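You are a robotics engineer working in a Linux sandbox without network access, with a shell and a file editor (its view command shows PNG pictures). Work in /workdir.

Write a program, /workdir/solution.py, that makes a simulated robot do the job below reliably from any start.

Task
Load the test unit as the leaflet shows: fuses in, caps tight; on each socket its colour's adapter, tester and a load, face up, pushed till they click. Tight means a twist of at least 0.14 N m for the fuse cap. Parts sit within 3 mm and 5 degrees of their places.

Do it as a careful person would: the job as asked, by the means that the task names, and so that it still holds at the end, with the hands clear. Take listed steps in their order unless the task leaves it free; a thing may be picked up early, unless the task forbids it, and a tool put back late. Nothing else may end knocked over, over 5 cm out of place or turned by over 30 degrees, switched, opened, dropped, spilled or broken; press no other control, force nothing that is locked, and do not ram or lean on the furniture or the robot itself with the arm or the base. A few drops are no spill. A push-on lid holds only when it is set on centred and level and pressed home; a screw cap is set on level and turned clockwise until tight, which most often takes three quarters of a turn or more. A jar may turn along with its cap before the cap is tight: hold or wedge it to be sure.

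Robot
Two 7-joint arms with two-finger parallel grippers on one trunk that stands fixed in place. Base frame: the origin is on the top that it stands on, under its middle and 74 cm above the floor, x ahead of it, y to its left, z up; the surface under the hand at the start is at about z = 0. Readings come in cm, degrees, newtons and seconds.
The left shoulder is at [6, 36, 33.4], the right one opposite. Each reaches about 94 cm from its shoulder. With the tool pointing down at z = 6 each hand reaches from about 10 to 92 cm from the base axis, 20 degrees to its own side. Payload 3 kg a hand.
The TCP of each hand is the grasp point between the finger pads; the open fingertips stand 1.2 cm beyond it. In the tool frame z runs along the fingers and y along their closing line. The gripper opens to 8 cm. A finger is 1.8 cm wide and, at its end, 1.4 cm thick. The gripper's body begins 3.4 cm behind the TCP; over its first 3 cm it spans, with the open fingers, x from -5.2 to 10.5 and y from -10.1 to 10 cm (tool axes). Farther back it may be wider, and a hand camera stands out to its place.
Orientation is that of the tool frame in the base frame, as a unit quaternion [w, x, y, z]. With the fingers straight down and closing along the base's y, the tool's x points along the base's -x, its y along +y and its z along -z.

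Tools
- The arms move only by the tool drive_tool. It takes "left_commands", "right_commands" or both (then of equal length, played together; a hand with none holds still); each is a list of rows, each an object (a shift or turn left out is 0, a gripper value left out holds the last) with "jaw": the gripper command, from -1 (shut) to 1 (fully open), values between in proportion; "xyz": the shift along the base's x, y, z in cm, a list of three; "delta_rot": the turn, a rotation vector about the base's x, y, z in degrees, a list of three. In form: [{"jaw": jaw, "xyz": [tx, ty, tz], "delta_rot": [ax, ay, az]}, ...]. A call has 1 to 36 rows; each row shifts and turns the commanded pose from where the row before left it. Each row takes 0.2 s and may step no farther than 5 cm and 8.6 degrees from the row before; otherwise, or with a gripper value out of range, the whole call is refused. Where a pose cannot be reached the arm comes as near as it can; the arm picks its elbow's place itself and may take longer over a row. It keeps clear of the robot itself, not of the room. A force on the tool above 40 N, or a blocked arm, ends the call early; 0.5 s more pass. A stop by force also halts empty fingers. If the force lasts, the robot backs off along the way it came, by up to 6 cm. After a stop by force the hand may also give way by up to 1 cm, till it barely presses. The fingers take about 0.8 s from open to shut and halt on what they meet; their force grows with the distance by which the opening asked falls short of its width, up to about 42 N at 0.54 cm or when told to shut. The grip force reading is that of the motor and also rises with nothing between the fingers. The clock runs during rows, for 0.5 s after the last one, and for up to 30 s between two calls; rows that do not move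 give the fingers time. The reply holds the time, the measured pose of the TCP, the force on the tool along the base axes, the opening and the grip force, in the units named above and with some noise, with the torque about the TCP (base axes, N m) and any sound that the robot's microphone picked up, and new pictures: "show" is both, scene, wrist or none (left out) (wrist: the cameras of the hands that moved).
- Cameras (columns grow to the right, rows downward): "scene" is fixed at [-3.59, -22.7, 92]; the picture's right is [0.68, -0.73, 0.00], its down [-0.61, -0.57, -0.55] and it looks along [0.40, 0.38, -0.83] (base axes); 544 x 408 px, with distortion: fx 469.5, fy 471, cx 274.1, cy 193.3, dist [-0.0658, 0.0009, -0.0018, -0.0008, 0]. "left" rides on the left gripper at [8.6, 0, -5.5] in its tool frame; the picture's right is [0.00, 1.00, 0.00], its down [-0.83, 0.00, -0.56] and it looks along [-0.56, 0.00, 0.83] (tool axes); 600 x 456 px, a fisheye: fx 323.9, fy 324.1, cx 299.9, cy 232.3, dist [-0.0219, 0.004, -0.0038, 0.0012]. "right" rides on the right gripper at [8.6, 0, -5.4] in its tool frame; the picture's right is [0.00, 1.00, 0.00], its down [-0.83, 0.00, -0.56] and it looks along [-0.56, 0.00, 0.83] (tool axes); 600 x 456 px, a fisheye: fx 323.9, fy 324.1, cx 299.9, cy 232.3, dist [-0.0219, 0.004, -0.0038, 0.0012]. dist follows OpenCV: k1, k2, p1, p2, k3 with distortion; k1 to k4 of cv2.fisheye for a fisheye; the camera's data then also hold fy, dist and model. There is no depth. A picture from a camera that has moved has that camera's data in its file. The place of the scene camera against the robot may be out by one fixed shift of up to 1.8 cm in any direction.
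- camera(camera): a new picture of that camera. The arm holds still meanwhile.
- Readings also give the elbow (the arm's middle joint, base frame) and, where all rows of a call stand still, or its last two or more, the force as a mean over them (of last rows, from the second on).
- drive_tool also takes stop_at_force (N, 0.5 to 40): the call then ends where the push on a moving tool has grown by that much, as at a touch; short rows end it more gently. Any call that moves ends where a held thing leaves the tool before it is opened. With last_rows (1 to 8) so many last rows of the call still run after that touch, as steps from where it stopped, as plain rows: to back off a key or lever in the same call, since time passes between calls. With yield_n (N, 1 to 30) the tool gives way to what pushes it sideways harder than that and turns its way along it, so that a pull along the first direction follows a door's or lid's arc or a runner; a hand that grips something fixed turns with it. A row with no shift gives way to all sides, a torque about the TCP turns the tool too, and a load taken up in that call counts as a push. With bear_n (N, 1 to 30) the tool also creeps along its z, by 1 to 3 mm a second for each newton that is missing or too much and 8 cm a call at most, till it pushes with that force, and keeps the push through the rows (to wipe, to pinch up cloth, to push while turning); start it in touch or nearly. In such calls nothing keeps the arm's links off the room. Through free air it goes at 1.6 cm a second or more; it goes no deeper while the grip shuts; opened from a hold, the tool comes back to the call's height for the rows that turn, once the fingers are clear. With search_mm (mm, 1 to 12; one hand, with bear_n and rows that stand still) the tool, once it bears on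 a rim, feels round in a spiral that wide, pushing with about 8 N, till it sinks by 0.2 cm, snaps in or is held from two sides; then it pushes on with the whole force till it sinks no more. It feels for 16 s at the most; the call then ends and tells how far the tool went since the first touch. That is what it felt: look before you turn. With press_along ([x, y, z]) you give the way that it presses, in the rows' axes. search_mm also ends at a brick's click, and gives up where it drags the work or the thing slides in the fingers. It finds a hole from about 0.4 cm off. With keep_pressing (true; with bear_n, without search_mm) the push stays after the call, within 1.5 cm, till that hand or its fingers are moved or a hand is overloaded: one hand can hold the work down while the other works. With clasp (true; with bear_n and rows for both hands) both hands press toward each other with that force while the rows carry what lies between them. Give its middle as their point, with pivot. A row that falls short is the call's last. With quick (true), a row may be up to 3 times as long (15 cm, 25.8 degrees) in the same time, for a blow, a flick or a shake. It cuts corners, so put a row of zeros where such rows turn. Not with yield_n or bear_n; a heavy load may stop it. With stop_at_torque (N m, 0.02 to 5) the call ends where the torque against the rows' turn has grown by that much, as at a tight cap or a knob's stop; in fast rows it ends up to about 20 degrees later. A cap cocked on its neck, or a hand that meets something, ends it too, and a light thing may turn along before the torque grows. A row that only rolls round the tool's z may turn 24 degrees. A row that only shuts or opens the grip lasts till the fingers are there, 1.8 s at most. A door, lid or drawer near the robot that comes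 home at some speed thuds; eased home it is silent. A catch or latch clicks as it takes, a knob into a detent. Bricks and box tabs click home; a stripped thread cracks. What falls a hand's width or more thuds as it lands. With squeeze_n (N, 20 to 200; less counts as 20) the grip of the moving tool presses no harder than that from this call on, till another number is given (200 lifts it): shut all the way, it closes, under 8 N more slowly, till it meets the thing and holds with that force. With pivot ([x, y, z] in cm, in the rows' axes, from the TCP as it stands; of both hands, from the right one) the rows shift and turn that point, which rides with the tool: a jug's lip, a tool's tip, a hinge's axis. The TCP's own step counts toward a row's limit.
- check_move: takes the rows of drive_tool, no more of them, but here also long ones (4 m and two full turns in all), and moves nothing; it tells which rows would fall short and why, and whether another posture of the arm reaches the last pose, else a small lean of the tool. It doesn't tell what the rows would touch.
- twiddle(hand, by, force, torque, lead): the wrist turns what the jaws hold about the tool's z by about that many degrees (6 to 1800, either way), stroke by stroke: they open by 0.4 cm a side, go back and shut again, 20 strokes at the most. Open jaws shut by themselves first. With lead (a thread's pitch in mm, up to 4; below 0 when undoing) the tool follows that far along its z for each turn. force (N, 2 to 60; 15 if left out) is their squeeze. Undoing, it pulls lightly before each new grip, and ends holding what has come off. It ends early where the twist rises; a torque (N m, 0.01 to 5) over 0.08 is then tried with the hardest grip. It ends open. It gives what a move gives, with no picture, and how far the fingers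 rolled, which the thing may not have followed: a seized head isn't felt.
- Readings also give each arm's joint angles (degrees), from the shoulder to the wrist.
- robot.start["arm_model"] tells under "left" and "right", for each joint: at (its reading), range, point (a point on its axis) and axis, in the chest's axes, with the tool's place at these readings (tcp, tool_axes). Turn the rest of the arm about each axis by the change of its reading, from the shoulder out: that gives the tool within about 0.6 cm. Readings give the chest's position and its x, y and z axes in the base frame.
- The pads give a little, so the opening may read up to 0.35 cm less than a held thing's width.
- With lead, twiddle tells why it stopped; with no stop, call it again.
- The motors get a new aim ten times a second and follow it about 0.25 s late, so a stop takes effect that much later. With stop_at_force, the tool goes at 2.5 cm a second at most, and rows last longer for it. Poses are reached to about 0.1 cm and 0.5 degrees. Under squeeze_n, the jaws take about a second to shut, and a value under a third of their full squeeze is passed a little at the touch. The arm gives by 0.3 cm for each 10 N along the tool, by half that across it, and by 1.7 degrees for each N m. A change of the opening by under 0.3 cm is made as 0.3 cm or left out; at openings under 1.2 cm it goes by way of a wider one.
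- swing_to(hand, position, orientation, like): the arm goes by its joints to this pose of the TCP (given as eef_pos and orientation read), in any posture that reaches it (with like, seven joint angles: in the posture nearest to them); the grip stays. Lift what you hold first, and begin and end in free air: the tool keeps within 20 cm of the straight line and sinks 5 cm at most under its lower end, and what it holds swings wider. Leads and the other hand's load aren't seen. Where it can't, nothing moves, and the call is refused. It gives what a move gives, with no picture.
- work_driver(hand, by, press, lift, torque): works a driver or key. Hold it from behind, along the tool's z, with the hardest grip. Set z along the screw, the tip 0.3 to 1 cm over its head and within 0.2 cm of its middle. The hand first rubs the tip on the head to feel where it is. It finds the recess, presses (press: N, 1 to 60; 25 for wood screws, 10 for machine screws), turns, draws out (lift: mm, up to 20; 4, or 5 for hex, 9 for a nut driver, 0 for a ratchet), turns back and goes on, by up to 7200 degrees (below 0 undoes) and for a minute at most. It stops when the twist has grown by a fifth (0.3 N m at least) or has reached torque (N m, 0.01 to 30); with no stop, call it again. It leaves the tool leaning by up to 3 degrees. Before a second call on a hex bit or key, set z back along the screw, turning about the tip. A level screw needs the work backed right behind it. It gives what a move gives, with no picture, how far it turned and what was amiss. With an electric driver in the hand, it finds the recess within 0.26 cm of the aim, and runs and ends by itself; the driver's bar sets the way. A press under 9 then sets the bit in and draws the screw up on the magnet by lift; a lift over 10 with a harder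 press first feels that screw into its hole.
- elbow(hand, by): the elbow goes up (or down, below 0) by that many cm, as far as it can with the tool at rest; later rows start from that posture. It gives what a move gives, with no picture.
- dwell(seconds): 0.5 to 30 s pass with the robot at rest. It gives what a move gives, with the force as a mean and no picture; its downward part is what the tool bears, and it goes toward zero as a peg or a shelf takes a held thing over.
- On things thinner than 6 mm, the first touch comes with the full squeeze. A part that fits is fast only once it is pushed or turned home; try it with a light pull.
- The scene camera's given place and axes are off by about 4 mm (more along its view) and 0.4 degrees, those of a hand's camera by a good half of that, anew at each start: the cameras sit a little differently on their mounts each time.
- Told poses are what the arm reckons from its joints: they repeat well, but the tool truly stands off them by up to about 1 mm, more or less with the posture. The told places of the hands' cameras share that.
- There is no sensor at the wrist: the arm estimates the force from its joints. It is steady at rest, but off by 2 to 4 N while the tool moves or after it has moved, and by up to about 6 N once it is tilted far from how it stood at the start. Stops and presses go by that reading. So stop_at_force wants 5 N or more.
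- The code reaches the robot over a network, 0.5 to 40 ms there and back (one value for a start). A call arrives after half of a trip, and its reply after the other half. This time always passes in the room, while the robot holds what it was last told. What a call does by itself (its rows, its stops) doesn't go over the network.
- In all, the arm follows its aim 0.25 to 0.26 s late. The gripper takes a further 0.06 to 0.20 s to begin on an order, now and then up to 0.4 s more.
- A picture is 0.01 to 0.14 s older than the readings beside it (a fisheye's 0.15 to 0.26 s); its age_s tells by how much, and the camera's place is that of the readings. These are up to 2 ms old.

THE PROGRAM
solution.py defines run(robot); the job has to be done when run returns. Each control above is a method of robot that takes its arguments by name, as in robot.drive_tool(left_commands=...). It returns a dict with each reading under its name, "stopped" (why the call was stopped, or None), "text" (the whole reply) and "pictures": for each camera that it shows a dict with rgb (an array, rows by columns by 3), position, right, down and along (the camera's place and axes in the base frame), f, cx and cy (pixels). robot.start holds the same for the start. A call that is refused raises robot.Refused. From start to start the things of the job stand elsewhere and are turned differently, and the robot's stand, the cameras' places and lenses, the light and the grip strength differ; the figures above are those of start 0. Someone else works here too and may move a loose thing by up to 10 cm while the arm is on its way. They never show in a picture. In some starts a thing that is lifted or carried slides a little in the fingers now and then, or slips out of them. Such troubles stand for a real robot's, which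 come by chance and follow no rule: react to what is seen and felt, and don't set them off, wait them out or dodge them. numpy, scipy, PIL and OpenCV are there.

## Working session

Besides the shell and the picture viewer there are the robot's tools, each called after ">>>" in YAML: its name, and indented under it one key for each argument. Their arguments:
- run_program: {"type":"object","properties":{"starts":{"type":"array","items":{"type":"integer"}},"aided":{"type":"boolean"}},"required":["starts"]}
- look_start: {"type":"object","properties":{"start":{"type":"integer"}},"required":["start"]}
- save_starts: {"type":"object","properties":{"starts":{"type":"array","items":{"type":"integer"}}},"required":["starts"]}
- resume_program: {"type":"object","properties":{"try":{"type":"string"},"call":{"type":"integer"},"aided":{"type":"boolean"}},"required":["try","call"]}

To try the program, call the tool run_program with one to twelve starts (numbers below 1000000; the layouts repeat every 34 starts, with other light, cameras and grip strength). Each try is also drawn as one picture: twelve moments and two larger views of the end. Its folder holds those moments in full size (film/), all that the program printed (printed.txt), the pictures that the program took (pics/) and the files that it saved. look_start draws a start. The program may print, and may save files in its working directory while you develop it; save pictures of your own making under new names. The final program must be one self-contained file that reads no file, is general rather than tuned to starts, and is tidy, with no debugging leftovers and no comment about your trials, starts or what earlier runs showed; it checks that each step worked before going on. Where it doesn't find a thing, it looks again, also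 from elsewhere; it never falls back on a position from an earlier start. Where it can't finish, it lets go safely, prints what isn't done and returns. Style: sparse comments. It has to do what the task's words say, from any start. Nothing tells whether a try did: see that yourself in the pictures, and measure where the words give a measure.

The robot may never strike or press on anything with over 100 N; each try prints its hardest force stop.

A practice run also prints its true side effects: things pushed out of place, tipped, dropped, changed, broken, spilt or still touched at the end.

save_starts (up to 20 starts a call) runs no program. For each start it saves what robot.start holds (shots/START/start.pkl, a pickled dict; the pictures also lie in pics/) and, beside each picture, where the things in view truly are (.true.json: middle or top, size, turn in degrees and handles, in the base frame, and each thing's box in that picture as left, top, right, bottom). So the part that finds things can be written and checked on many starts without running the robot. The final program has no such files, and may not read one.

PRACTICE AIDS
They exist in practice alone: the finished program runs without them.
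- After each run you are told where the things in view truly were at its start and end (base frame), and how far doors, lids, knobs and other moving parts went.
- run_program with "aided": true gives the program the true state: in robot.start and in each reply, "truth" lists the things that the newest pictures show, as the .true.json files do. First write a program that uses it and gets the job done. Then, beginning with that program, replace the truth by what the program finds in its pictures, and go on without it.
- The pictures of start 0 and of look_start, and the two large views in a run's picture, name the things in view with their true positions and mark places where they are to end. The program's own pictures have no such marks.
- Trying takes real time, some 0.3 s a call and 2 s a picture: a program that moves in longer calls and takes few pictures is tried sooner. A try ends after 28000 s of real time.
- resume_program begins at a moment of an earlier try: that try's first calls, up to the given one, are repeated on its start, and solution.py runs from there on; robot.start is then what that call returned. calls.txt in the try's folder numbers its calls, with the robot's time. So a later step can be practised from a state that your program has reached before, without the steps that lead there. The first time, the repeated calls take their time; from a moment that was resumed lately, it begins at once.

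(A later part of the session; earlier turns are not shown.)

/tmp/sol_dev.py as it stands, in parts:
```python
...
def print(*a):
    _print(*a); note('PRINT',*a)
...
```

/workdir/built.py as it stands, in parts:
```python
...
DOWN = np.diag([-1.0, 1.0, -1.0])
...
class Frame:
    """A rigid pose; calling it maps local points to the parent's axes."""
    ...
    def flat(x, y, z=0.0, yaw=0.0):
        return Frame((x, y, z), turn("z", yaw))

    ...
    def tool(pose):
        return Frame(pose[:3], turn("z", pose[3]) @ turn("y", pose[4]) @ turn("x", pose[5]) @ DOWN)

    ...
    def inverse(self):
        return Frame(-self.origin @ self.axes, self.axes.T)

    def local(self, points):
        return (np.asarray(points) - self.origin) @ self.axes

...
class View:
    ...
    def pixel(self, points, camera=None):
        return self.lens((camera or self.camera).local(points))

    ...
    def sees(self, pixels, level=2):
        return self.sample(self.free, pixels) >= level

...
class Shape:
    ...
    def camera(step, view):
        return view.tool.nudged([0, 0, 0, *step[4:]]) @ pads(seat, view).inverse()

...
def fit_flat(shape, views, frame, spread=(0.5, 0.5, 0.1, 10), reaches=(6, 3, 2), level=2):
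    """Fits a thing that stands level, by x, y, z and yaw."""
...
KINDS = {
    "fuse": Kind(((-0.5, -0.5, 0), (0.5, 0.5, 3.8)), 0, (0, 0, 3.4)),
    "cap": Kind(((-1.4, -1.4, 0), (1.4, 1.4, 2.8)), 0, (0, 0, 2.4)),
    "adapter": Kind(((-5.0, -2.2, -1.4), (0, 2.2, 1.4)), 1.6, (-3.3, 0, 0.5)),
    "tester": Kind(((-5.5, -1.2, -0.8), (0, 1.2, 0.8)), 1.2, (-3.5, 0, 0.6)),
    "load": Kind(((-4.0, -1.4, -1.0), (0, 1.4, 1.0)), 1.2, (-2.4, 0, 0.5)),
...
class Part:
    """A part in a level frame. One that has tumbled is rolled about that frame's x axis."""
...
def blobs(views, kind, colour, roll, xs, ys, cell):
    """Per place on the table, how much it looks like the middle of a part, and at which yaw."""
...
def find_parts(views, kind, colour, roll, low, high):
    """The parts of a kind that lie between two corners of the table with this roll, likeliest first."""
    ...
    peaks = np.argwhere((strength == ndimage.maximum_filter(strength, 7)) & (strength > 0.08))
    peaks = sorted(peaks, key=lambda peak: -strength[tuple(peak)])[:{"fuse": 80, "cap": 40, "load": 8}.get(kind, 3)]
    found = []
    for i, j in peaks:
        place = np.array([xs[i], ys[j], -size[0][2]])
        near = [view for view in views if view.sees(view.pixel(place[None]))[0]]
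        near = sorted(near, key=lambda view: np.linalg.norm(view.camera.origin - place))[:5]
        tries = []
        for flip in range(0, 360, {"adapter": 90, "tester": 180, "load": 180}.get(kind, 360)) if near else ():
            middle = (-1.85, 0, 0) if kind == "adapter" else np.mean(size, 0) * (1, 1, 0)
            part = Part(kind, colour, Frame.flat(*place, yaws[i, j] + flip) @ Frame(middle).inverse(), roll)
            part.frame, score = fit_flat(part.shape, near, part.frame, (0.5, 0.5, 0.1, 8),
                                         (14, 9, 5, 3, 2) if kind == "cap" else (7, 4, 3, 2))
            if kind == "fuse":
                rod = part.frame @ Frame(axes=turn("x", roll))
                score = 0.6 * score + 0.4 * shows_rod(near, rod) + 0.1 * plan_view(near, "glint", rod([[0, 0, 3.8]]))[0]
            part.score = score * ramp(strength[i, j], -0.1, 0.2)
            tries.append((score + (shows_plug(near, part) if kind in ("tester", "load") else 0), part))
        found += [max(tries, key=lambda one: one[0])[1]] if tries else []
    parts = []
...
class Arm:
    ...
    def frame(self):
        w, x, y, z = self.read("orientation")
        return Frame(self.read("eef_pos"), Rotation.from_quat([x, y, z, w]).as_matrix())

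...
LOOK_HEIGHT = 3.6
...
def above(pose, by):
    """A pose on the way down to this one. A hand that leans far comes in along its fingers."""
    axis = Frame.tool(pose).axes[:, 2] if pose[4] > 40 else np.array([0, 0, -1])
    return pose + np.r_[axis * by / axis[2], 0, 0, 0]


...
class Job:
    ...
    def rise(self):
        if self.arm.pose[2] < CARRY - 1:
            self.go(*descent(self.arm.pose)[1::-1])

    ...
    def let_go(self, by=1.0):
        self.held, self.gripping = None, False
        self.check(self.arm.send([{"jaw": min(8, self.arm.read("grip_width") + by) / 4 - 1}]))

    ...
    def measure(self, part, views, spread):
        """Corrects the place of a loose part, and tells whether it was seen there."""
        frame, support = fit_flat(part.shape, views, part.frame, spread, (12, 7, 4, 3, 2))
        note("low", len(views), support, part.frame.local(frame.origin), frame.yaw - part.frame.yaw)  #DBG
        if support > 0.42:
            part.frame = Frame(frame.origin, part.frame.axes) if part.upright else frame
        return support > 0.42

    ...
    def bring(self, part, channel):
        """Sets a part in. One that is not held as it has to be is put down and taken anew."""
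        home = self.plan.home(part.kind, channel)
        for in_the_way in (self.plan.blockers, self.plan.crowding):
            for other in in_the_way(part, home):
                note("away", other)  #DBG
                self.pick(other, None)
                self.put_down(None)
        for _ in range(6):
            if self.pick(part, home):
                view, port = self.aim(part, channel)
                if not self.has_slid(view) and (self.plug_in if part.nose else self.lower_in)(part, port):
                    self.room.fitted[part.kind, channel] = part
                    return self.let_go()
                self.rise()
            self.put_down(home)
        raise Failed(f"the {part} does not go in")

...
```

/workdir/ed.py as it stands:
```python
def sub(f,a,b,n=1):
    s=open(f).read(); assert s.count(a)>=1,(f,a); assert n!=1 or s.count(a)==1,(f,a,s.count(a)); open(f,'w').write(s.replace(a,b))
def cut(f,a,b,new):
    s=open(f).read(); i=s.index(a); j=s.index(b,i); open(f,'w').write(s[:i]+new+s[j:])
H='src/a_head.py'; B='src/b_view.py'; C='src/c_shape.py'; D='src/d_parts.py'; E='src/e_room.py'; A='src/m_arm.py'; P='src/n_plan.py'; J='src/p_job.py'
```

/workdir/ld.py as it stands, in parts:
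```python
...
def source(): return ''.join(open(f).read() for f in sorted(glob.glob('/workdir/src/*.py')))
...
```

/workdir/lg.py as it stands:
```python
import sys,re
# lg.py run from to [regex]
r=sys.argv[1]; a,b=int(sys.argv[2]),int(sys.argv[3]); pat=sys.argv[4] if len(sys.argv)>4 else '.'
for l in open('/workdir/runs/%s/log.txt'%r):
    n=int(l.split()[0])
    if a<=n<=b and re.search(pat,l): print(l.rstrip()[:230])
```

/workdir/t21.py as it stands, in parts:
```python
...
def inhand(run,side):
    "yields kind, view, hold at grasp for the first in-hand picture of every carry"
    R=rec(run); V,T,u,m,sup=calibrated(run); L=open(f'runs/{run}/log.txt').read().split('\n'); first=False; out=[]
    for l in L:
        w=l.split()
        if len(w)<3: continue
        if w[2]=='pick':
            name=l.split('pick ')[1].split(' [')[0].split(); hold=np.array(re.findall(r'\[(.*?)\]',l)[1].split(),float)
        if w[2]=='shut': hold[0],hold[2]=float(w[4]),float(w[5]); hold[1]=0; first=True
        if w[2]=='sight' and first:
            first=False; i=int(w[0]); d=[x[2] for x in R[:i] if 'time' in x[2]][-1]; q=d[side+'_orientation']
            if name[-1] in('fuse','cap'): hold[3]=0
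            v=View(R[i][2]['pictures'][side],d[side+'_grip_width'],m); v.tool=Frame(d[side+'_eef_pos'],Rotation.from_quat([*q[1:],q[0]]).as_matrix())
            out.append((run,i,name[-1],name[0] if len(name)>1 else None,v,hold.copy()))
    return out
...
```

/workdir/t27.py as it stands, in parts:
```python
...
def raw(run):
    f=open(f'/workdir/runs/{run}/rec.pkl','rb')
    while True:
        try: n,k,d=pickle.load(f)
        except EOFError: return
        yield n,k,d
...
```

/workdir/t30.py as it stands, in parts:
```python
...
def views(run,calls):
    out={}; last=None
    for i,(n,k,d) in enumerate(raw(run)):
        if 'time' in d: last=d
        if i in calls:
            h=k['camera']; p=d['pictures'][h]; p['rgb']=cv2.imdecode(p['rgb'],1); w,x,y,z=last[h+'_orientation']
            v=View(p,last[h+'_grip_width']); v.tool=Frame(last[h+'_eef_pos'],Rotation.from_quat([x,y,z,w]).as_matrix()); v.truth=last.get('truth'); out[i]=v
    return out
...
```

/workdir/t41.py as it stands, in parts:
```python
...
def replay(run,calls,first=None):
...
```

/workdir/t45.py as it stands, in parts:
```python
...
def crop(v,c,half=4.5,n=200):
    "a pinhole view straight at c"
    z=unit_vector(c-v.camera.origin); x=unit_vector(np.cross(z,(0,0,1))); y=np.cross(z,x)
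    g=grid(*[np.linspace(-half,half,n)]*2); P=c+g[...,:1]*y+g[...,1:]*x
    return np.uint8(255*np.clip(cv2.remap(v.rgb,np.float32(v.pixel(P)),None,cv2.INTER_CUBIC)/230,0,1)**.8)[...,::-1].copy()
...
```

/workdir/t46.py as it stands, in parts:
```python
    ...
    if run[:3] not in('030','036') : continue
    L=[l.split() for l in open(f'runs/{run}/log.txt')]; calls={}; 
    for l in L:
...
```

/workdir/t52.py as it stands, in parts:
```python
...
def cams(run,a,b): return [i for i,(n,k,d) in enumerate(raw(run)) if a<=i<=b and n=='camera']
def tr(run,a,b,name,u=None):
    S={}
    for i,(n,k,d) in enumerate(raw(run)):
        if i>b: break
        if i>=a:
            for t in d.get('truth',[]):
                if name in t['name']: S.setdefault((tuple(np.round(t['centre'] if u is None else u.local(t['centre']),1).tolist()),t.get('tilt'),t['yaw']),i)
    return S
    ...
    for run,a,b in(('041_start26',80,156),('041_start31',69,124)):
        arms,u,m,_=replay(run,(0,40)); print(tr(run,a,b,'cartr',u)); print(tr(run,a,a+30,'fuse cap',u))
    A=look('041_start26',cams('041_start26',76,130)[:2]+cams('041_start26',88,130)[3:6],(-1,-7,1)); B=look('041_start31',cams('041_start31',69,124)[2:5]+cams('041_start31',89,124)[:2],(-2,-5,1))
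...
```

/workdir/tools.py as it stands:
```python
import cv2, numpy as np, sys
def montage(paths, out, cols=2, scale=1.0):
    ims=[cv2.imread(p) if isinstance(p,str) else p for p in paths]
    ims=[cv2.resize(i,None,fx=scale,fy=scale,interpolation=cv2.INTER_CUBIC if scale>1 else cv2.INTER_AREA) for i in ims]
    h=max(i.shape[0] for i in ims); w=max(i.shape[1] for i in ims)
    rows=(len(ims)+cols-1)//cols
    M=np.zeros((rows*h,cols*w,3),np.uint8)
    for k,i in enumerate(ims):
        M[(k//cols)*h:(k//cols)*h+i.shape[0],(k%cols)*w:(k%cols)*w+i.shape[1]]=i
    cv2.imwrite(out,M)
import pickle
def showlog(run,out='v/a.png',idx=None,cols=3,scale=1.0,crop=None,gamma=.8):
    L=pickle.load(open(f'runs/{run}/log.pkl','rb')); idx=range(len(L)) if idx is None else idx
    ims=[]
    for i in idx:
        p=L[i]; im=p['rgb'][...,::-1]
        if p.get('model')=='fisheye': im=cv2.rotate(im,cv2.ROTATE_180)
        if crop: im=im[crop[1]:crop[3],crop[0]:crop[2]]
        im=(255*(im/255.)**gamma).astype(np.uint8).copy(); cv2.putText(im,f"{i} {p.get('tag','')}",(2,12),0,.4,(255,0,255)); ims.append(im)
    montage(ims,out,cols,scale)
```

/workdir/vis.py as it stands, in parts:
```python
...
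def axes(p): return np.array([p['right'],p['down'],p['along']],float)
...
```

```bash
cd /workdir && cat > t63.py <<'E'
from t52 import *
import glob,os,sys
out=[]
for run in sorted(os.path.basename(p) for p in glob.glob('runs/04[23]_start*')):
    T=[l for l in open(f'runs/{run}/log.txt')]; L=[l.split() for l in T]
    picks={}
    for i,l in enumerate(L):
        if l[2]=='low' and l[3]=='1' and (float(l[4])<0.7 or i%9==0):
            j=max(k for k in range(i) if L[k][2]=='pick')
            name=re.search(r'pick (.*?) \[',T[j])[1].split(); hold=np.array(re.findall(r'\[(.*?)\]',T[j])[1].split(),float)
            picks[int(l[0])]=(name[-1],name[0] if len(name)>1 else None,hold,int(float(L[j][-1])),float(l[4]))
    arms,u,m,_=replay(run,(0,40))
    for i,v in views(run,set(picks)).items():
        kind,colour,hold,roll,sup=picks[i]; v.camera=v.told@m
        pose=np.r_[v.tool.origin,Rotation.from_matrix(v.tool.axes@DOWN).as_euler('ZYX',degrees=True)]
        pose=above(pose,-LOOK_HEIGHT); f=Frame.flat(*pose[:3],pose[3]-hold[3])@Frame(-hold[:3])
        part=Part(kind,colour,f,roll); v.rgb=np.float16(v.rgb)
        key={'fuse':'cartr','cap':'fuse cap','adapter':'power','tester':'usb','load':'load'}[kind]
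        t=[t for t in v.truth or [] if key in t['name']]
        t=min(t,key=lambda t:np.linalg.norm(t['centre']-part.middle)) if t else None
        out.append((run,i,part,v,t,sup))
pickle.dump(out,open('det/low.pkl','wb')); print(len(out))
E
time python3 t63.py; cat ld.py
```

```text
133
import glob,sys,types
def source(): return ''.join(open(f).read() for f in sorted(glob.glob('/workdir/src/*.py')))
import os
if open('/workdir/built.py').read()!=source(): open('/workdir/built.py','w').write(source())
sys.path.insert(0,'/workdir')
from built import *
import pickle,time,json
from tools import montage
np.set_printoptions(precision=2,suppress=True,linewidth=200)
def rec(run):
    f=open(glob.glob(f'/workdir/runs/{run}*/rec.pkl')[0] if '_' not in run else f'/workdir/runs/{run}/rec.pkl','rb'); out=[]
    while True:
        try: n,k,d=pickle.load(f)
        except EOFError: return out
        for p in (d.get('pictures') or {}).values(): p['rgb']=cv2.imdecode(p['rgb'],1)
        out.append((n,k,d))
def pics(R): return [p for n,k,d in R if n=='camera' for p in d['pictures'].values()]
def show(v,rot=True):
    im=np.uint8(np.clip(v.rgb*(.6+.2*v.free[...,None]),0,255))[...,::-1]
    return cv2.rotate(im,cv2.ROTATE_180) if rot else im.copy()
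def truths(R,upto=None):
    T={}
    for n,k,d in R[:upto]:
        for t in d.get('truth') or []: T[(t['name'],tuple(t['centre']))]=t
    return list(T.values())
def survey(run,n=9):
    R=rec(run); idx=[i for i,r in enumerate(R) if r[0]=='camera'][:n]
    V=[]
    for i in idx:
        h=R[i][1]['camera']; d=[x[2] for x in R[:i] if 'time' in x[2]][-1]; w,x,y,z=d[h+'_orientation']
        v=View(R[i][2]['pictures'][h],d[h+'_grip_width']); v.tool=Frame(d[h+'_eef_pos'],Rotation.from_quat([x,y,z,w]).as_matrix()); V.append(v)
    return V,truths(R,idx[-1]+1),R
RUNS=sorted([p.split('/')[-2] for p in glob.glob('/workdir/runs/02[4567]*/rec.pkl')],key=lambda r:int(r.split('start')[1]))
def looks(run,skip=9):
    R=rec(run); last=R[0][2]; out=[]
    for i,(n,k,d) in enumerate(R):
        if 'time' in d: last=d
        if n=='camera':
            h=k['camera']; w,x,y,z=last[h+'_orientation']
            out.append((d['pictures'][h],Frame(last[h+'_eef_pos'],Rotation.from_quat([x,y,z,w]).as_matrix()),last[h+'_grip_width'],last.get('truth')))
    return out[skip:]

def calibrated(run):
    V,T,R=survey(run)
    y=min((20,-20,30),key=lambda y:abs(y-np.mean([t['centre'][1] for t in T if t['name']=='power adapter'])+23.5))
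    u,m,sup=calibrate(V,Frame.flat(45.3,y+.3))
    for v in V: v.camera=v.told@m
    return V,T,u,m,sup
def overlay(v,shape,F,level=2,k=3,crop=True,reach=3,pad=25):
    "F in camera axes"
    P,A,Tg,w=shape.match(v,F,reach,level); px=v.lens(F(P))
    im=cv2.resize(np.uint8(255*np.clip(v.rgb/230,0,1)**.7)[...,::-1],None,fx=k,fy=k,interpolation=cv2.INTER_CUBIC)
    for p,t in zip(px,w): cv2.circle(im,tuple(np.int32((p+.5)*k).tolist()),1,(255,0,255) if t>.5 else (255,255,0),-1)
    if crop and len(px):
        a=np.int32(np.maximum(px.min(0)-pad,0)*k); b=np.int32((px.max(0)+pad)*k); im=im[a[1]:b[1],a[0]:b[0]]
    return cv2.rotate(im,cv2.ROTATE_180)
def R_(n): return [r for r in RUNS if r.endswith('start%d'%n)][0]
def ortho(V,lo,hi,z,cell=.1):
    P=grid(np.arange(lo[0],hi[0],cell),np.arange(lo[1],hi[1],cell),[z])[:,:,0]; tot=0; W=1e-3
    for v in V:
        px=v.pixel(P); w=v.sees(px)*(900/((P-v.camera.origin)**2).sum(-1))**3; tot=tot+v.sample(v.rgb,px)*w[...,None]; W=W+w
    return np.uint8(np.clip(tot/W[...,None]*1.2,0,255))[::-1,::-1,::-1].copy()
def draw(im,p,hi,cell=.1,col=(255,0,255),txt=''):
    (x0,y0,_),(x1,y1,_)=p.size; Q=p.frame([(x0,y0,0),(x1,y0,0),(x1+p.nose,0,0),(x1,y1,0),(x0,y1,0)])[:,:2]
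    q=np.int32((np.array(hi)-Q)[:,::-1]/cell); cv2.polylines(im,[q],True,col,1); cv2.putText(im,txt,tuple(q.max(0).tolist()),0,.4,col)
real	1m4.975s
user	1m2.854s
sys	0m2.123s
```

```bash
cd /workdir && cat > t64.py <<'E'
from ld import *
D=pickle.load(open('det/low.pkl','rb'))
OFF={}
def one(part,v,start=(0,0)):
    return fit_flat(part.shape,[v],part.frame@Frame((*start,0)),(0.3,0.3,0.07,3),(12,7,4,3,2))
R=[]
for run,i,part,v,t,sup in D:
    v.rgb=np.float32(v.rgb)
    a=one(part,v)
    b=max([one(part,v,s) for s in ((-.6,0),(.6,0),(0,.5),(0,-.5))],key=lambda r:r[1])
    if t is None: continue
    c=np.array(t['centre']); R.append((run,i,part,sup,a[1],a[0].local(c)[:2],b[1],b[0].local(c)[:2],np.linalg.norm(a[0].origin-b[0].origin)))
for k in KINDS:
    S=[r for r in R if r[2].kind==k]; off=np.median([r[5] for r in S if r[4]>.7],0); print(k,off,len(S))
    for r in S:
        if r[4]<.72 and (k!='cap' or r[8]>.1 or np.linalg.norm(r[5]-off)>.15): print('  ',r[0][2:],r[1],'%.2f %.2f'%(r[3],r[4]),r[5]-off,'| %.2f'%r[6],r[7]-off)
E
python3 t64.py
```

```text
fuse [ 0.07 -0.01] 23
   2_start60 108 0.42 0.42 [-8.19 36.39] | 0.48 [-8.6  36.24]
   3_start69 64 0.57 0.59 [0.01 0.05] | 0.59 [-0.59 -0.08]
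   3_start71 25 0.69 0.66 [0.05 0.02] | 0.69 [0.04 0.02]
   3_start71 45 0.63 0.64 [-0.15  0.02] | 0.67 [0.38 0.  ]
   3_start71 99 0.61 0.60 [ 0. -0.] | 0.59 [0.38 0.  ]
   3_start80 80 0.66 0.65 [-0.07  0.07] | 0.77 [0.05 0.02]
cap [ 0.07 -0.03] 39
   2_start50 100 0.61 0.63 [11.7   4.28] | 0.64 [11.7   4.29]
   2_start60 304 0.58 0.57 [41.16 22.03] | 0.60 [41.65 21.68]
   3_start68 130 0.63 0.63 [ 7.15 -8.08] | 0.62 [ 7.13 -8.09]
   3_start68 312 0.58 0.62 [0.32 0.11] | 0.55 [0.3  0.11]
   3_start68 414 0.62 0.63 [ 0.15 -0.07] | 0.68 [ 0.15 -0.08]
   3_start69 377 0.57 0.57 [-0.22  0.1 ] | 0.57 [-0.22  0.09]
   3_start78 400 0.54 0.55 [-11.22 -13.81] | 0.56 [-11.22 -13.79]
   3_start81 188 0.51 0.53 [0.26 0.09] | 0.58 [-0.37  0.05]
   3_start81 285 0.27 0.38 [-2.16 -5.3 ] | 0.44 [-2.05 -4.87]
   3_start81 342 0.44 0.37 [ 0.23 -0.15] | 0.50 [ 0.16 -0.59]
   3_start81 435 0.65 0.65 [ -8.2  -15.74] | 0.63 [ -8.22 -15.75]
   3_start82 285 0.40 0.42 [6.84 3.34] | 0.53 [6.27 3.3 ]
   3_start82 319 0.40 0.39 [6.94 3.27] | 0.47 [6.94 3.58]
   3_start94 531 0.09 0.09 [3.   5.16] | 0.15 [3.54 5.21]
adapter [-1.56 -0.  ] 22
   2_start41 704 0.54 0.52 [ 0.02 -0.27] | 0.60 [-0.01  0.16]
   2_start62 572 0.15 0.13 [8.41 9.72] | 0.19 [7.68 9.68]
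   2_start65 572 0.25 0.28 [ 15.84 -14.74] | 1.00 [ 14.58 -14.41]
   2_start65 609 0.43 0.36 [22.04 -6.32] | 0.91 [21.48 -6.08]
   3_start73 534 0.41 0.61 [0.03 0.04] | 0.90 [0.07 0.06]
   3_start78 591 0.23 0.23 [ 14.17 -16.23] | 0.29 [ 13.36 -16.17]
tester [-2.15 -0.01] 15
   2_start50 660 0.02 0.01 [ 7.21 12.11] | 0.04 [ 7.35 12.54]
load [-1.5   0.02] 34
   2_start43 752 0.02 0.02 [-1.87 -7.59] | 0.03 [-2.58 -7.49]
   2_start45 721 0.00 0.08 [3.61 2.52] | 0.07 [3.66 2.51]
   2_start45 793 0.26 0.28 [ 0.52 -0.42] | 0.90 [-0.04  0.05]
   2_start62 754 0.55 0.56 [-5.93  7.94] | 0.58 [-5.96  7.94]
   2_start65 762 0.71 0.68 [0.12 0.06] | 0.73 [0.12 0.04]
   3_start69 727 0.62 0.58 [-0.01  0.2 ] | 0.59 [-0.01  0.19]
   3_start70 755 0.53 0.53 [ 0.56 -0.03] | 0.89 [-0.02 -0.03]
   3_start70 814 0.56 0.56 [ 0.56 -0.09] | 0.93 [-0.01 -0.09]
   3_start70 933 0.55 0.55 [ 0.51 -0.12] | 0.85 [-0.04 -0.12]
   3_start70 992 0.56 0.56 [ 0.53 -0.05] | 0.85 [ 0.   -0.04]
   3_start70 1051 0.56 0.56 [ 0.55 -0.05] | 0.86 [ 0.01 -0.05]
   3_start70 1110 0.56 0.55 [ 0.59 -0.14] | 0.89 [ 0.03 -0.14]
   3_start70 1169 0.55 0.56 [ 0.58 -0.07] | 0.90 [ 0.02 -0.07]
   3_start70 1186 0.57 0.57 [ 0.53 -0.07] | 0.92 [-0.03 -0.07]
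   3_start71 846 0.02 0.02 [ 8.46 -4.72] | 0.02 [ 7.88 -4.76]
   3_start78 821 0.82 0.02 [-2.09 -0.22] | 0.04 [-2.08 -0.71]
   3_start78 843 0.47 0.47 [0.05 0.06] | 0.43 [0.01 0.11]
   3_start81 878 0.54 0.54 [ 0.45 -0.49] | 0.89 [0.43 0.02]
```

```bash
cd /workdir && python3 lg.py 043_start81 850 920 | cut -c1-150; python3 lg.py 043_start78 810 870 | cut -c1-150 | head -30
```

```text
851 1251 probe load [0 0] [0.51 0.01 -0] None
852 1253 at load [0.06 -0.01 -0.01] snap
858 1261 sight 0.85 [-0.12 0.04 0.04] -0.16
858 1261 seen 0.72 [-0.01 -0.05 -0.02]
858 1261 pick load [-11.09 -31.55] 8.71 [-1.4 0 0.59 -90 -15 0] 6.70 False 0
863 1272 low 1 0.87 [-0 0.35 -0.05] -0.15
863 1272 face 1.39
866 1277 shut 5.15 -1.37 0.59
870 1283 put load [-23.5 -13.73] -60.00
874 1288 pick load [-24.5 -12] 0.84 [-2.4 0 0.5 0 0 0] 4.30 True 0
878 1295 low 1 0.54 [-0.14 0.06 -0] 0.32
878 1295 face 1.11
881 1300 shut 2.77 -2.42 0.49
886 1305 sight 0.53 [-0.12 0.11 -0.06] -0.31
886 1305 below 0.92 [-0.08 -0.09 -0.03] 0.17
886 1305 hand [2 0] 0.45
890 1311 probe load [0 0] [0.31 -0.07 -0.03] None
891 1313 at load [-0.26 0.08 -0.14] snap
896 1318 sight 0.82 [-0.05 0.01 -0.03] -0.31
896 1318 seen 0.97 [-0.25 -0.03 -0.03]
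897 1319 PRINT The test unit is loaded.
897 1319 PRINT end t=1319.1 cpu=129 calls=897
811 1198 probe load [0 0.14] [0.09 0.01 0.1] None
813 1200 probe load [0.12 0.07] [0.53 0.1 -0] None
814 1203 at load [-0.08 0.18 -0.08] snap
819 1208 sight 0.85 [0.05 0.05 0.06] 0.04
819 1208 seen 0.81 [-0.27 -0.02 0.01]
821 1213 low 1 0.82 [-0.01 -0.04 0.02] -0.16
821 1213 pick load [8.21 -25.63] 10.11 [-1.4 0 0.59 75 -15 0] 7.30 False 0
825 1221 low 1 0.94 [-0.14 -0.18 -0.01] -0.45
825 1221 face 1.64
828 1225 shut 5.40 -1.36 0.57
833 1241 put load [-21.27 -11] 30.20
837 1246 pick load [-23 -12] 0.71 [-2.4 0 0.5 0 0 0] 4.30 True 0
843 1263 low 1 0.47 [0.14 0.36 0.02] 9.93
843 1263 face 1.57
846 1267 shut 2.73 -2.42 0.52
850 1270 sight 0.40 [-0.05 0.09 0.02] -0.01
850 1270 below 0.95 [-0.14 0.06 0.02] 0.02
850 1270 hand [0 0] 0.61
854 1276 probe load [0 0] [0.59 0.04 -0.03] None
855 1278 at load [-0.05 0.11 -0.12] snap
860 1282 sight 0.85 [-0 0.03 0.03] 0.09
860 1282 seen 0.96 [-0.28 0.02 -0.02]
861 1284 PRINT The test unit is loaded.
861 1284 PRINT end t=1284.1 cpu=128 calls=861
```

```bash
cd /workdir && cp -r src src_v5 && python3 - <<'E'
from ed import *
sub(J,'''        frame, support = fit_flat(part.shape, views, part.frame, spread, (12, 7, 4, 3, 2))
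''','''        starts = [(0, 0, 0)] + [(-0.6, 0, 0), (0.6, 0, 0), (0, -0.5, 0), (0, 0.5, 0)] * bool(part.nose)
        fits = [fit_flat(part.shape, views, part.frame @ Frame(start), spread, (12, 7, 4, 3, 2)) for start in starts]
        frame, support = max(fits, key=lambda found: found[1] + 0.15 * (found is fits[0]))
''')
sub(J,'''                    return self.let_go()
                self.rise()
''','''                    return self.let_go()
                self.plan.avoid.append(self.source[0])
                self.rise()
''')
E
python3 lg.py 043_start94 60 215 | cut -c1-200
```

```text
61 100 low 1 0.84 [0.01 -0.02 0.03] -0.06
64 104 shut 0.94 -0.05 3.41
67 107 sight 1.00 [0 -0.01 0.03] -0.06
71 113 at fuse [-0.02 -0.03 0.53]
75 116 sight 1.00 [0.03 0 0.03] -0.07
75 116 seen 86.91 53.99
79 126 low 2 0.83 [-0.07 -0.05 0] -0.20
85 138 PRINT blue channel, fuse: the fuse had to be drawn out from between the sockets
105 157 stock 16 {('fuse', None): 1}  blue adapter 0.64 [-17.  27.]
115 180 stock 16 {('fuse', None): 1}  blue adapter 0.68 [-17.  27.]
135 223 stock 16 {('fuse', None): 1}  load 0.70 [-22. -23.]
135 223 PRINT blue channel, fuse: no fuse was found
153 273 stock 16 {('fuse', None): 1}  blue adapter 0.62 [-17.  27.]
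163 298 stock 16 {('fuse', None): 1}  green tester 0.73 [-13. -25.]
185 343 stock 16 {('fuse', None): 1}  cap 0.74 [-36. -11.]
185 343 PRINT blue channel, fuse: no fuse was found
203 393 stock 17 {} fuse -90 0.61 fuse 0.61 [-1. -7.]
203 393 away cap
203 393 pick cap [-4.15 -5.16] 2.29 [0 0 2.9 0 0 0] 4.30 True 0
207 416 low 1 0.47 [-0.02 -0.1 -0.01] 0.71
210 420 shut 2.72 0.04 2.89
214 424 put cap [-30.5 -18] -30.00
```

```bash
cd /workdir && cat > t65.py <<'E'
from t53 import *
run='043_start94'
arms,u,m,W=replay(run,(86,203)); idx=cams(run,86,203); print(len(W))
V=dict(zip(idx,W))
print(tr(run,84,210,'cartr',u))
for a,b in((86,105),(86,115),(86,135),(136,153),(136,163),(136,185),(186,203)):
    S=[v for i,v in V.items() if a<=i<=b]
    c=u((-1.1,-7.4,0))[:2]
    st,yw=blobs(S,'fuse',None,-90,*(np.arange(x-3,x+3,.25) for x in c),.25)
    print(a,b,len(S),'strength %.2f'%st[6:-6,6:-6].max(),[(round(p.score,2),u.local(p.middle).round(1).tolist(),round(p.frame.yaw)) for p in find_parts(S,'fuse',None,-90,c-4,c+4)[:2]])
c=u((-1.1,-7.4,.5))
near=sorted([(i,v) for i,v in V.items() if v.sees(v.pixel(c[None]))[0]],key=lambda v:np.linalg.norm(v[1].camera.origin-c))
ims=[]
for i,v in near[:15]:
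    im=crop(v,c,5,220); cv2.putText(im,str(i),(2,12),0,.45,(255,0,255)); ims.append(im)
cv2.imwrite('v/a.png',np.vstack([np.hstack(ims[i:i+5]) for i in (0,5,10)]))
E
python3 t65.py
```

```text
57
{((4.7, 3.6, 6.1), 0, 38.0): 84, ((0.9, -7.7, 1.9), 0, -109.0): 84, ((4.7, 11.1, 6.1), 0, 146.0): 84, ((4.7, -3.8, 6.1), 0, -100.0): 84, ((-1.0, -7.6, 0.5), 90, -94.0): 85}
86 105 9 strength 0.57 [(np.float64(0.48), [-1.9, -7.4, 0.5], 89)]
86 115 14 strength 0.57 [(np.float64(0.48), [-1.9, -7.4, 0.5], 89)]
86 135 24 strength 0.61 [(np.float64(0.57), [-1.1, -7.4, 0.5], 82)]
136 153 9 strength 0.58 [(np.float64(0.51), [-2.0, -7.4, 0.5], 87)]
136 163 14 strength 0.58 [(np.float64(0.51), [-2.0, -7.4, 0.5], 87)]
136 185 24 strength 0.62 [(np.float64(0.58), [-1.1, -7.4, 0.5], 83)]
186 203 9 strength 0.58 [(np.float64(0.49), [-2.0, -7.4, 0.5], 89)]
```

View /workdir/v/a.png

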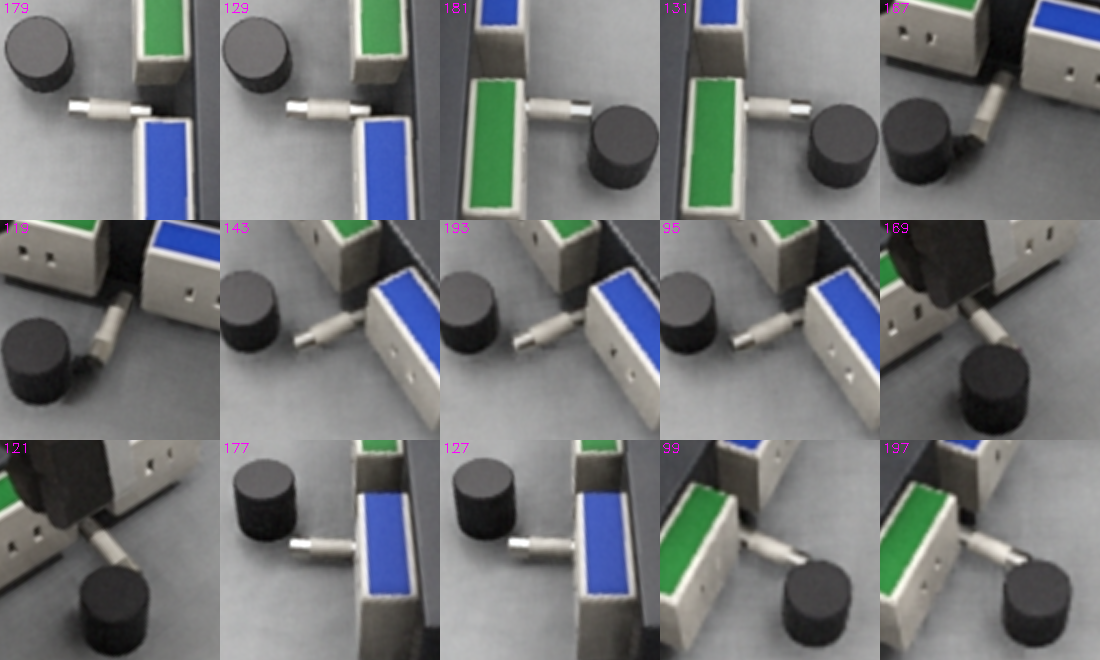

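```bash
cd /workdir && cat t57.py; ls -la det/lying.pkl; grep -n "lying.pkl" t*.py | head
```

```text
from ld import *
S=pickle.load(open('det/lying.pkl','rb')); ims=[]
for run,u,W,(c,tilt,yaw) in S:
    c=np.array(c); P=find_parts(W,'fuse',None,-90,*(u.origin[:2]+((-46,-48),(22,48))))
    T=[p for p in P if np.linalg.norm(p.middle-c)<2.5]
    print(run,[('%.2f'%p.score,(p.frame.local(c)-p.centre).round(2).tolist(),round(wrap(p.frame.yaw-yaw,180))) for p in T],['%.2f(%.0f,%.0f)'%(p.score,*u.local(p.middle)[:2]) for p in P if p not in T][:4],flush=True)
-rw-r--r-- 1 agent agent 256319326 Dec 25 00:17 det/lying.pkl
t55.py:10:pickle.dump(S,open('det/lying.pkl','wb'))
t56.py:2:S=pickle.load(open('det/lying.pkl','rb')); ims=[]
t57.py:2:S=pickle.load(open('det/lying.pkl','rb')); ims=[]
```

```bash
cd /workdir && cat > t66.py <<'E'
from t53 import *
run='043_start94'
arms,u,m,W=replay(run,(86,203)); idx=cams(run,86,203); V=dict(zip(idx,W))
S=[(run,u,[v for i,v in V.items() if a<=i<=b],(u((-1.0,-7.6,.5)),90,u.yaw+86)) for a,b in((86,105),(136,153),(186,203),(86,135))]
pickle.dump(S,open('det/lying2.pkl','wb'))
E
python3 t66.py; sed -i "s#^S=pickle.load(open('det/lying.pkl','rb')); ims=\[\]#S=pickle.load(open('det/lying.pkl','rb'))+pickle.load(open('det/lying2.pkl','rb'))#" t57.py; time python3 t57.py | cut -c1-170
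python3 - <<'E'
from ed import *
sub(D,'''        for flip in range(0, 360, {"adapter": 90, "tester": 180, "load": 180}.get(kind, 360)) if near else ():
            middle = (-1.85, 0, 0) if kind == "adapter" else np.mean(size, 0) * (1, 1, 0)
            part = Part(kind, colour, Frame.flat(*place, yaws[i, j] + flip) @ Frame(middle).inverse(), roll)
''','''        flips = range(0, 360, {"adapter": 90, "tester": 180, "load": 180}.get(kind, 360))
        slides = (0, -0.8, 0.8) if kind == "fuse" and roll and strength[i, j] > 0.3 else (0,)
        for flip, slide in itertools.product(flips, slides) if near else ():
            middle = (-1.85, 0, 0) if kind == "adapter" else np.mean(size, 0) * (1, 1, 0) + (0, slide, 0)
            part = Part(kind, colour, Frame.flat(*place, yaws[i, j] + flip) @ Frame(middle).inverse(), roll)
''')
E
time python3 t57.py | cut -c1-170
```

```text
041_start26 [('0.66', [0.07, 0.08, -0.07], 0)] ['0.57(9,-45)', '0.43(13,45)', '0.38(-19,27)', '0.32(-9,26)']
041_start26 [('0.65', [0.11, 0.11, 0.01], -5)] ['0.46(9,-47)', '0.45(15,45)', '0.42(-24,-44)', '0.39(-10,28)']
041_start26 [('0.65', [0.1, 0.05, -0.11], -4)] ['0.57(-46,21)', '0.44(-24,-44)', '0.42(17,-40)', '0.39(-10,27)']
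041_start28 [('0.88', [-0.08, -0.22, -0.03], 0)] ['0.51(9,-45)', '0.43(21,32)', '0.36(9,24)', '0.35(12,45)']
041_start29 [('0.70', [0.02, -0.1, -0.08], -1)] ['0.54(9,-45)', '0.50(21,29)', '0.38(9,45)', '0.37(-31,37)']
041_start31 [('0.75', [-0.12, 0.0, 0.01], 1)] ['0.42(22,32)', '0.42(-39,-47)', '0.39(-24,-44)', '0.35(9,45)']
041_start31 [('0.79', [-0.04, 0.03, -0.0], 0)] ['0.45(9,-44)', '0.38(18,-40)', '0.37(-24,-44)', '0.35(-3,28)']
041_start6 [('0.88', [0.18, -0.06, 0.01], 1)] ['0.51(9,-46)', '0.44(22,32)', '0.39(-9,28)', '0.37(9,45)']
043_start94 [('0.47', [-0.18, -0.83, -0.05], 9)] ['0.51(9,-45)', '0.41(14,45)', '0.40(20,-39)', '0.40(-39,-48)']
043_start94 [('0.51', [-0.12, -0.99, -0.05], 2)] ['0.54(9,-46)', '0.45(15,48)', '0.45(22,-45)', '0.42(-39,-48)']
043_start94 [('0.63', [-0.16, -0.07, 0.01], -1)] ['0.51(9,-45)', '0.45(9,45)', '0.41(22,-45)', '0.40(17,-40)']
043_start94 [('0.50', [-0.21, -0.15, -0.09], 9)] ['0.45(9,-45)', '0.41(-38,-47)', '0.36(19,-40)', '0.35(-3,28)']
041_start26 [('0.66', [0.07, 0.08, -0.07], 0)] ['0.57(9,-45)', '0.43(14,45)', '0.38(-19,27)', '0.36(-9,28)']
041_start26 [('0.65', [0.11, 0.11, 0.01], -5)] ['0.46(9,-47)', '0.45(15,45)', '0.45(-24,-45)', '0.39(-10,28)']
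041_start26 [('0.65', [0.1, 0.05, -0.11], -4)] ['0.57(-46,21)', '0.45(-24,-44)', '0.45(16,-40)', '0.41(-10,27)']
041_start28 [('0.88', [-0.08, -0.22, -0.03], 0)] ['0.53(9,-46)', '0.43(21,32)', '0.42(10,45)', '0.37(-46,-49)']
041_start29 [('0.71', [0.02, -0.1, -0.08], 0)] ['0.56(9,-46)', '0.53(21,29)', '0.40(10,45)', '0.39(-43,48)']
041_start31 [('0.75', [-0.12, 0.0, 0.01], 1)] ['0.43(22,32)', '0.43(-39,-48)', '0.40(10,45)', '0.39(-24,-44)']
041_start31 [('0.79', [-0.04, 0.03, -0.0], 0)] ['0.54(9,-46)', '0.44(-24,-45)', '0.41(18,-40)', '0.37(11,46)']
041_start6 [('0.88', [0.18, -0.06, 0.01], 1)] ['0.59(9,-46)', '0.44(22,32)', '0.43(10,45)', '0.40(-9,28)']
043_start94 [('0.62', [-0.22, -0.15, -0.09], 5)] ['0.58(9,-45)', '0.44(12,46)', '0.43(16,-40)', '0.40(-39,-48)']
043_start94 [('0.64', [-0.2, -0.1, -0.08], 4)] ['0.60(9,-46)', '0.45(15,48)', '0.45(22,-45)', '0.42(-39,-48)']
043_start94 [('0.66', [-0.2, -0.07, -0.04], 4)] ['0.58(9,-45)', '0.50(10,45)', '0.42(21,-44)', '0.41(-39,-47)']
043_start94 [('0.50', [-0.21, -0.15, -0.09], 9)] ['0.45(9,-45)', '0.41(-39,-48)', '0.38(18,-40)', '0.35(-3,28)']
real	0m21.089s
user	0m20.510s
sys	0m1.012s

real	0m42.894s
user	0m42.686s
sys	0m0.640s
```

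```bash
cd /workdir && ls runs/043_start81/; cat > t67.py <<'E'
from t27 import *
import os
for run in sorted(os.path.basename(p) for p in glob.glob('runs/%s_start*'%sys.argv[1])):
    S={}
    for n,k,d in raw(run):
        for t in d.get('truth') or []:
            if t['name'][:4] in('load','usb ','powe') and abs(t['centre'][2]-3.1)<.5 and abs(t['yaw']+90)<8: S[t['name'][:4],round(t['centre'][1]/7.5*2/2-.0,0)]=t
    print(run,' | '.join(' '.join('%.2f,%.2f,%d'%(t['centre'][1],t['centre'][2],t['tilt']) for (k,y),t in sorted(S.items()) if k==kk) for kk in('load',)))
print(t)
E
python3 t67.py 043
```

```text
calls.txt
film
film.png
log.txt
pics
printed.txt
rec.pkl
solution.py
043_start68 16.30,3.10,91 23.80,3.10,90 31.30,3.10,90
043_start69 16.30,3.10,91 23.80,3.10,90 31.30,3.10,91
043_start70 -31.30,3.00,91 -23.80,3.10,91 -16.30,3.10,90
043_start71 8.70,3.10,91 16.20,3.00,91 23.80,3.10,91
043_start73 8.80,3.10,90 16.30,3.10,90 23.70,3.00,91
043_start78 8.80,3.10,91 23.70,3.10,91 31.20,3.10,90
043_start80 -31.30,3.20,90 -23.80,3.10,90 -16.30,3.10,90
043_start81 8.80,2.90,93 16.30,3.00,91 31.30,3.10,90
043_start82 -31.20,3.10,90 -23.70,3.10,91 -8.70,3.10,90
043_start92 -31.30,3.10,90 -23.80,3.10,90 -16.30,3.00,91
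043_start94 16.30,3.10,90 23.80,3.10,90 31.30,3.20,90
043_start99 16.30,3.10,90 23.80,3.10,90 31.30,3.10,90
{'name': 'fuse cap', 'centre': [49.7, 16.3, 7.2], 'size': [2.8, 2.8, 2.8], 'yaw': -4.0, 'tilt': 0, 'foot_top_z': [5.8, 8.6]}
```

```bash
cd /workdir && cat > t68.py <<'E'
from t27 import *
import os
def chain(run,a,b,y):
    for i,(n,k,d) in enumerate(raw(run)):
        if a<=i<=b and 'time' in d:
            T=sorted([t for t in d.get('truth') or [] if t['name'][:4] in('load','usb ','powe') and abs(t['centre'][1]-y)<1 and t['centre'][2]>2.5],key=lambda t:t['centre'][0])
            h=[s for s in('left','right') if s+'_commands' in k]; h=h[0] if h else None
            print(i,[(t['centre'],t['tilt'],t['yaw']) for t in T], h and (d[h+'_eef_pos'],d[h+'_wrist_force'],d[h+'_moment'],d[h+'_grip_width']))
if __name__=='__main__':
    chain('043_start81',888,897,8.8); chain('043_start78',853,861,8.8)
E
python3 t68.py
```

```text
888 [([32.8, 8.8, 2.9], 93, -90.0)] ([29.96, 16.4, 3.59], [-1.0, -0.7, -0.3], [-0.22, -0.25, 0.01], 2.77)
889 [([32.8, 8.8, 2.9], 93, -90.0)] ([30.35, 16.53, 3.55], [-0.2, -1.2, -1.1], [-0.13, -0.17, -0.01], 2.77)
890 [([32.8, 8.8, 2.9], 93, -90.0)] ([30.9, 16.42, 3.53], [-0.2, -1.6, -1.3], [-0.17, -0.24, -0.07], 2.77)
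891 [([32.8, 8.8, 2.9], 93, -90.0)] ([31.53, 16.57, 3.42], [-24.2, -4.0, 0.4], [-0.31, -0.25, -0.28], 2.77)
892 [([32.8, 8.8, 2.9], 93, -90.0)] ([31.58, 16.59, 3.69], [-21.2, -4.1, -2.5], [-0.36, 0.06, -0.38], 2.77)
893 [([32.8, 8.8, 2.9], 93, -90.0)] ([31.56, 16.59, 3.65], [0.4, -0.1, -0.5], [-0.29, -0.12, -0.05], 3.75)
894 [([32.8, 8.8, 2.9], 93, -90.0)] ([32.43, 16.55, 13.21], [0.3, -0.4, -1.3], [0.04, -0.04, 0.0], 3.75)
895 [([32.8, 8.8, 2.9], 93, -90.0)] ([35.29, 16.37, 12.74], [-0.5, 0.2, -0.5], [-0.36, -0.16, 0.04], 3.75)
897 [([32.8, 8.8, 2.9], 93, -90.0)] ([40.19, 20.2, 30.13], [-0.1, -0.4, -0.9], [0.03, -0.12, -0.13], 3.75)
853 [([31.3, 8.7, 3.2], 90, -90.0)] ([30.34, 8.7, 3.71], [0.1, 0.1, 0.6], [-0.02, 0.02, 0.08], 2.73)
854 [([32.2, 8.7, 3.1], 90, -90.0)] ([31.25, 8.77, 3.66], [-7.9, 0.5, 0.3], [0.0, 0.07, 0.05], 2.73)
855 [([32.8, 8.8, 3.0], 89, -90.0)] ([31.81, 8.85, 3.57], [-25.2, 1.2, 3.5], [-0.09, -0.04, 0.07], 2.73)
856 [([32.8, 8.7, 3.2], 89, -90.0)] ([31.83, 8.77, 3.77], [-22.9, 3.1, -0.7], [-0.01, 0.16, 0.11], 2.73)
857 [([32.8, 8.8, 3.1], 91, -90.0)] ([31.81, 8.78, 3.74], [0.0, 0.0, -0.3], [0.06, 0.03, -0.04], 3.73)
858 [([32.8, 8.8, 3.1], 91, -90.0)] ([32.69, 8.55, 13.16], [1.1, 0.7, 0.8], [-0.08, 0.15, -0.13], 3.73)
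859 [([32.8, 8.8, 3.1], 91, -90.0)] ([35.27, 8.49, 12.69], [0.8, -0.8, 0.5], [0.11, 0.1, -0.09], 3.73)
861 [([32.8, 8.8, 3.1], 91, -90.0)] ([40.22, 19.92, 30.1], [0.0, 0.9, 2.6], [0.17, 0.05, -0.1], 3.73)
```

```bash
cd /workdir && python3 lg.py 043_start81 836 858 | cut -c1-150; python3 - <<'E'
from t68 import *
chain('043_start81',850,857,8.8)
E
grep -n "at load\|pick load" runs/042_start58/log.txt | cut -c1-120
```

```text
836 1227 sight 0.86 [-0.03 -0.09 0.02] -0.11
836 1227 seen 0.80 [-0.24 0.03 0]
836 1227 pick load [-0.88 -23.14] 6.05 [-3.2 0 1 0 -15 0] 4.30 True 0
840 1238 low 1 0.84 [-0.1 -0.08 -0.07] 0.67
840 1238 face 1.22
843 1242 shut 2.77 -3.15 1.07
847 1245 sight 0.38 [-0.09 -0.04 -0.01] -0.03
847 1245 below 0.98 [-0.21 -0.07 -0.02] 0.07
847 1245 hand [0 0] 0.54
851 1251 probe load [0 0] [0.51 0.01 -0] None
852 1253 at load [0.06 -0.01 -0.01] snap
858 1261 sight 0.85 [-0.12 0.04 0.04] -0.16
858 1261 seen 0.72 [-0.01 -0.05 -0.02]
858 1261 pick load [-11.09 -31.55] 8.71 [-1.4 0 0.59 -90 -15 0] 6.70 False 0
850 [([31.4, 8.8, 3.2], 90, -90.0)] ([29.53, 8.84, 4.2], [0.2, 0.6, -0.1], [-0.11, -0.14, 0.34], 2.77)
851 [([32.2, 8.8, 3.2], 90, -90.0)] ([30.35, 8.9, 4.2], [-7.8, -0.2, 0.3], [-0.33, -0.29, 0.01], 2.77)
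852 [([32.8, 8.8, 3.2], 90, -90.0)] ([31.1, 8.88, 4.19], [-20.9, -0.3, 1.1], [-0.16, 0.11, 0.13], 2.77)
853 [([32.8, 8.9, 3.4], 89, -90.0)] ([31.15, 8.94, 4.42], [-19.9, -2.4, -2.5], [0.05, 0.24, 0.01], 2.77)
854 [([32.8, 8.8, 2.9], 93, -90.0)] ([31.13, 8.93, 4.41], [1.5, -1.0, -0.5], [0.02, -0.02, 0.13], 3.75)
855 [([32.8, 8.8, 2.9], 93, -90.0)] ([30.54, 9.06, 13.0], [1.4, 0.7, 0.4], [-0.07, -0.03, -0.18], 3.75)
856 [([32.8, 8.8, 2.9], 93, -90.0)] None
857 [([32.8, 8.8, 2.9], 93, -90.0)] ([34.43, 8.88, 12.47], [-0.9, 0.1, 0.0], [-0.16, -0.15, -0.06], 3.75)
173:589 833 pick load [-12.11 -10.7] 1.37 [-2.4 0 0.51 0 8 0] 4.30 True 0
189:625 881 pick load [3.76 -27.87] 1.65 [-2.4 0 0.5 0 0 0] 4.30 True 0
199:645 908 at load [-0.28 0.03 -0.01] snap
202:650 912 pick load [-9.5 -19.5] 1.99 [-1.7 0 0.5 0 0 0] 4.30 True 0
211:669 941 at load [-0.21 -0.03 -0.01] snap
214:674 946 pick load [1.86 -22.32] 7.88 [-2.4 0 0.5 20 0 0] 5.20 False 0
219:688 971 pick load [-8 -19.5] 1.80 [-2.4 0 0.59 0 15 0] 4.30 True 0
229:708 998 at load [-0.3 0.06 -0.12] snap
232:713 1002 pick load [-8.62 -28.85] 7.33 [-1.4 0 0.5 -90 0 0] 6.70 False 0
237:727 1021 pick load [-8 -24] 1.89 [-2.4 0 0.59 0 15 0] 4.30 True 0
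246:746 1048 at load [-0.17 -0.02 -0.04] snap
```

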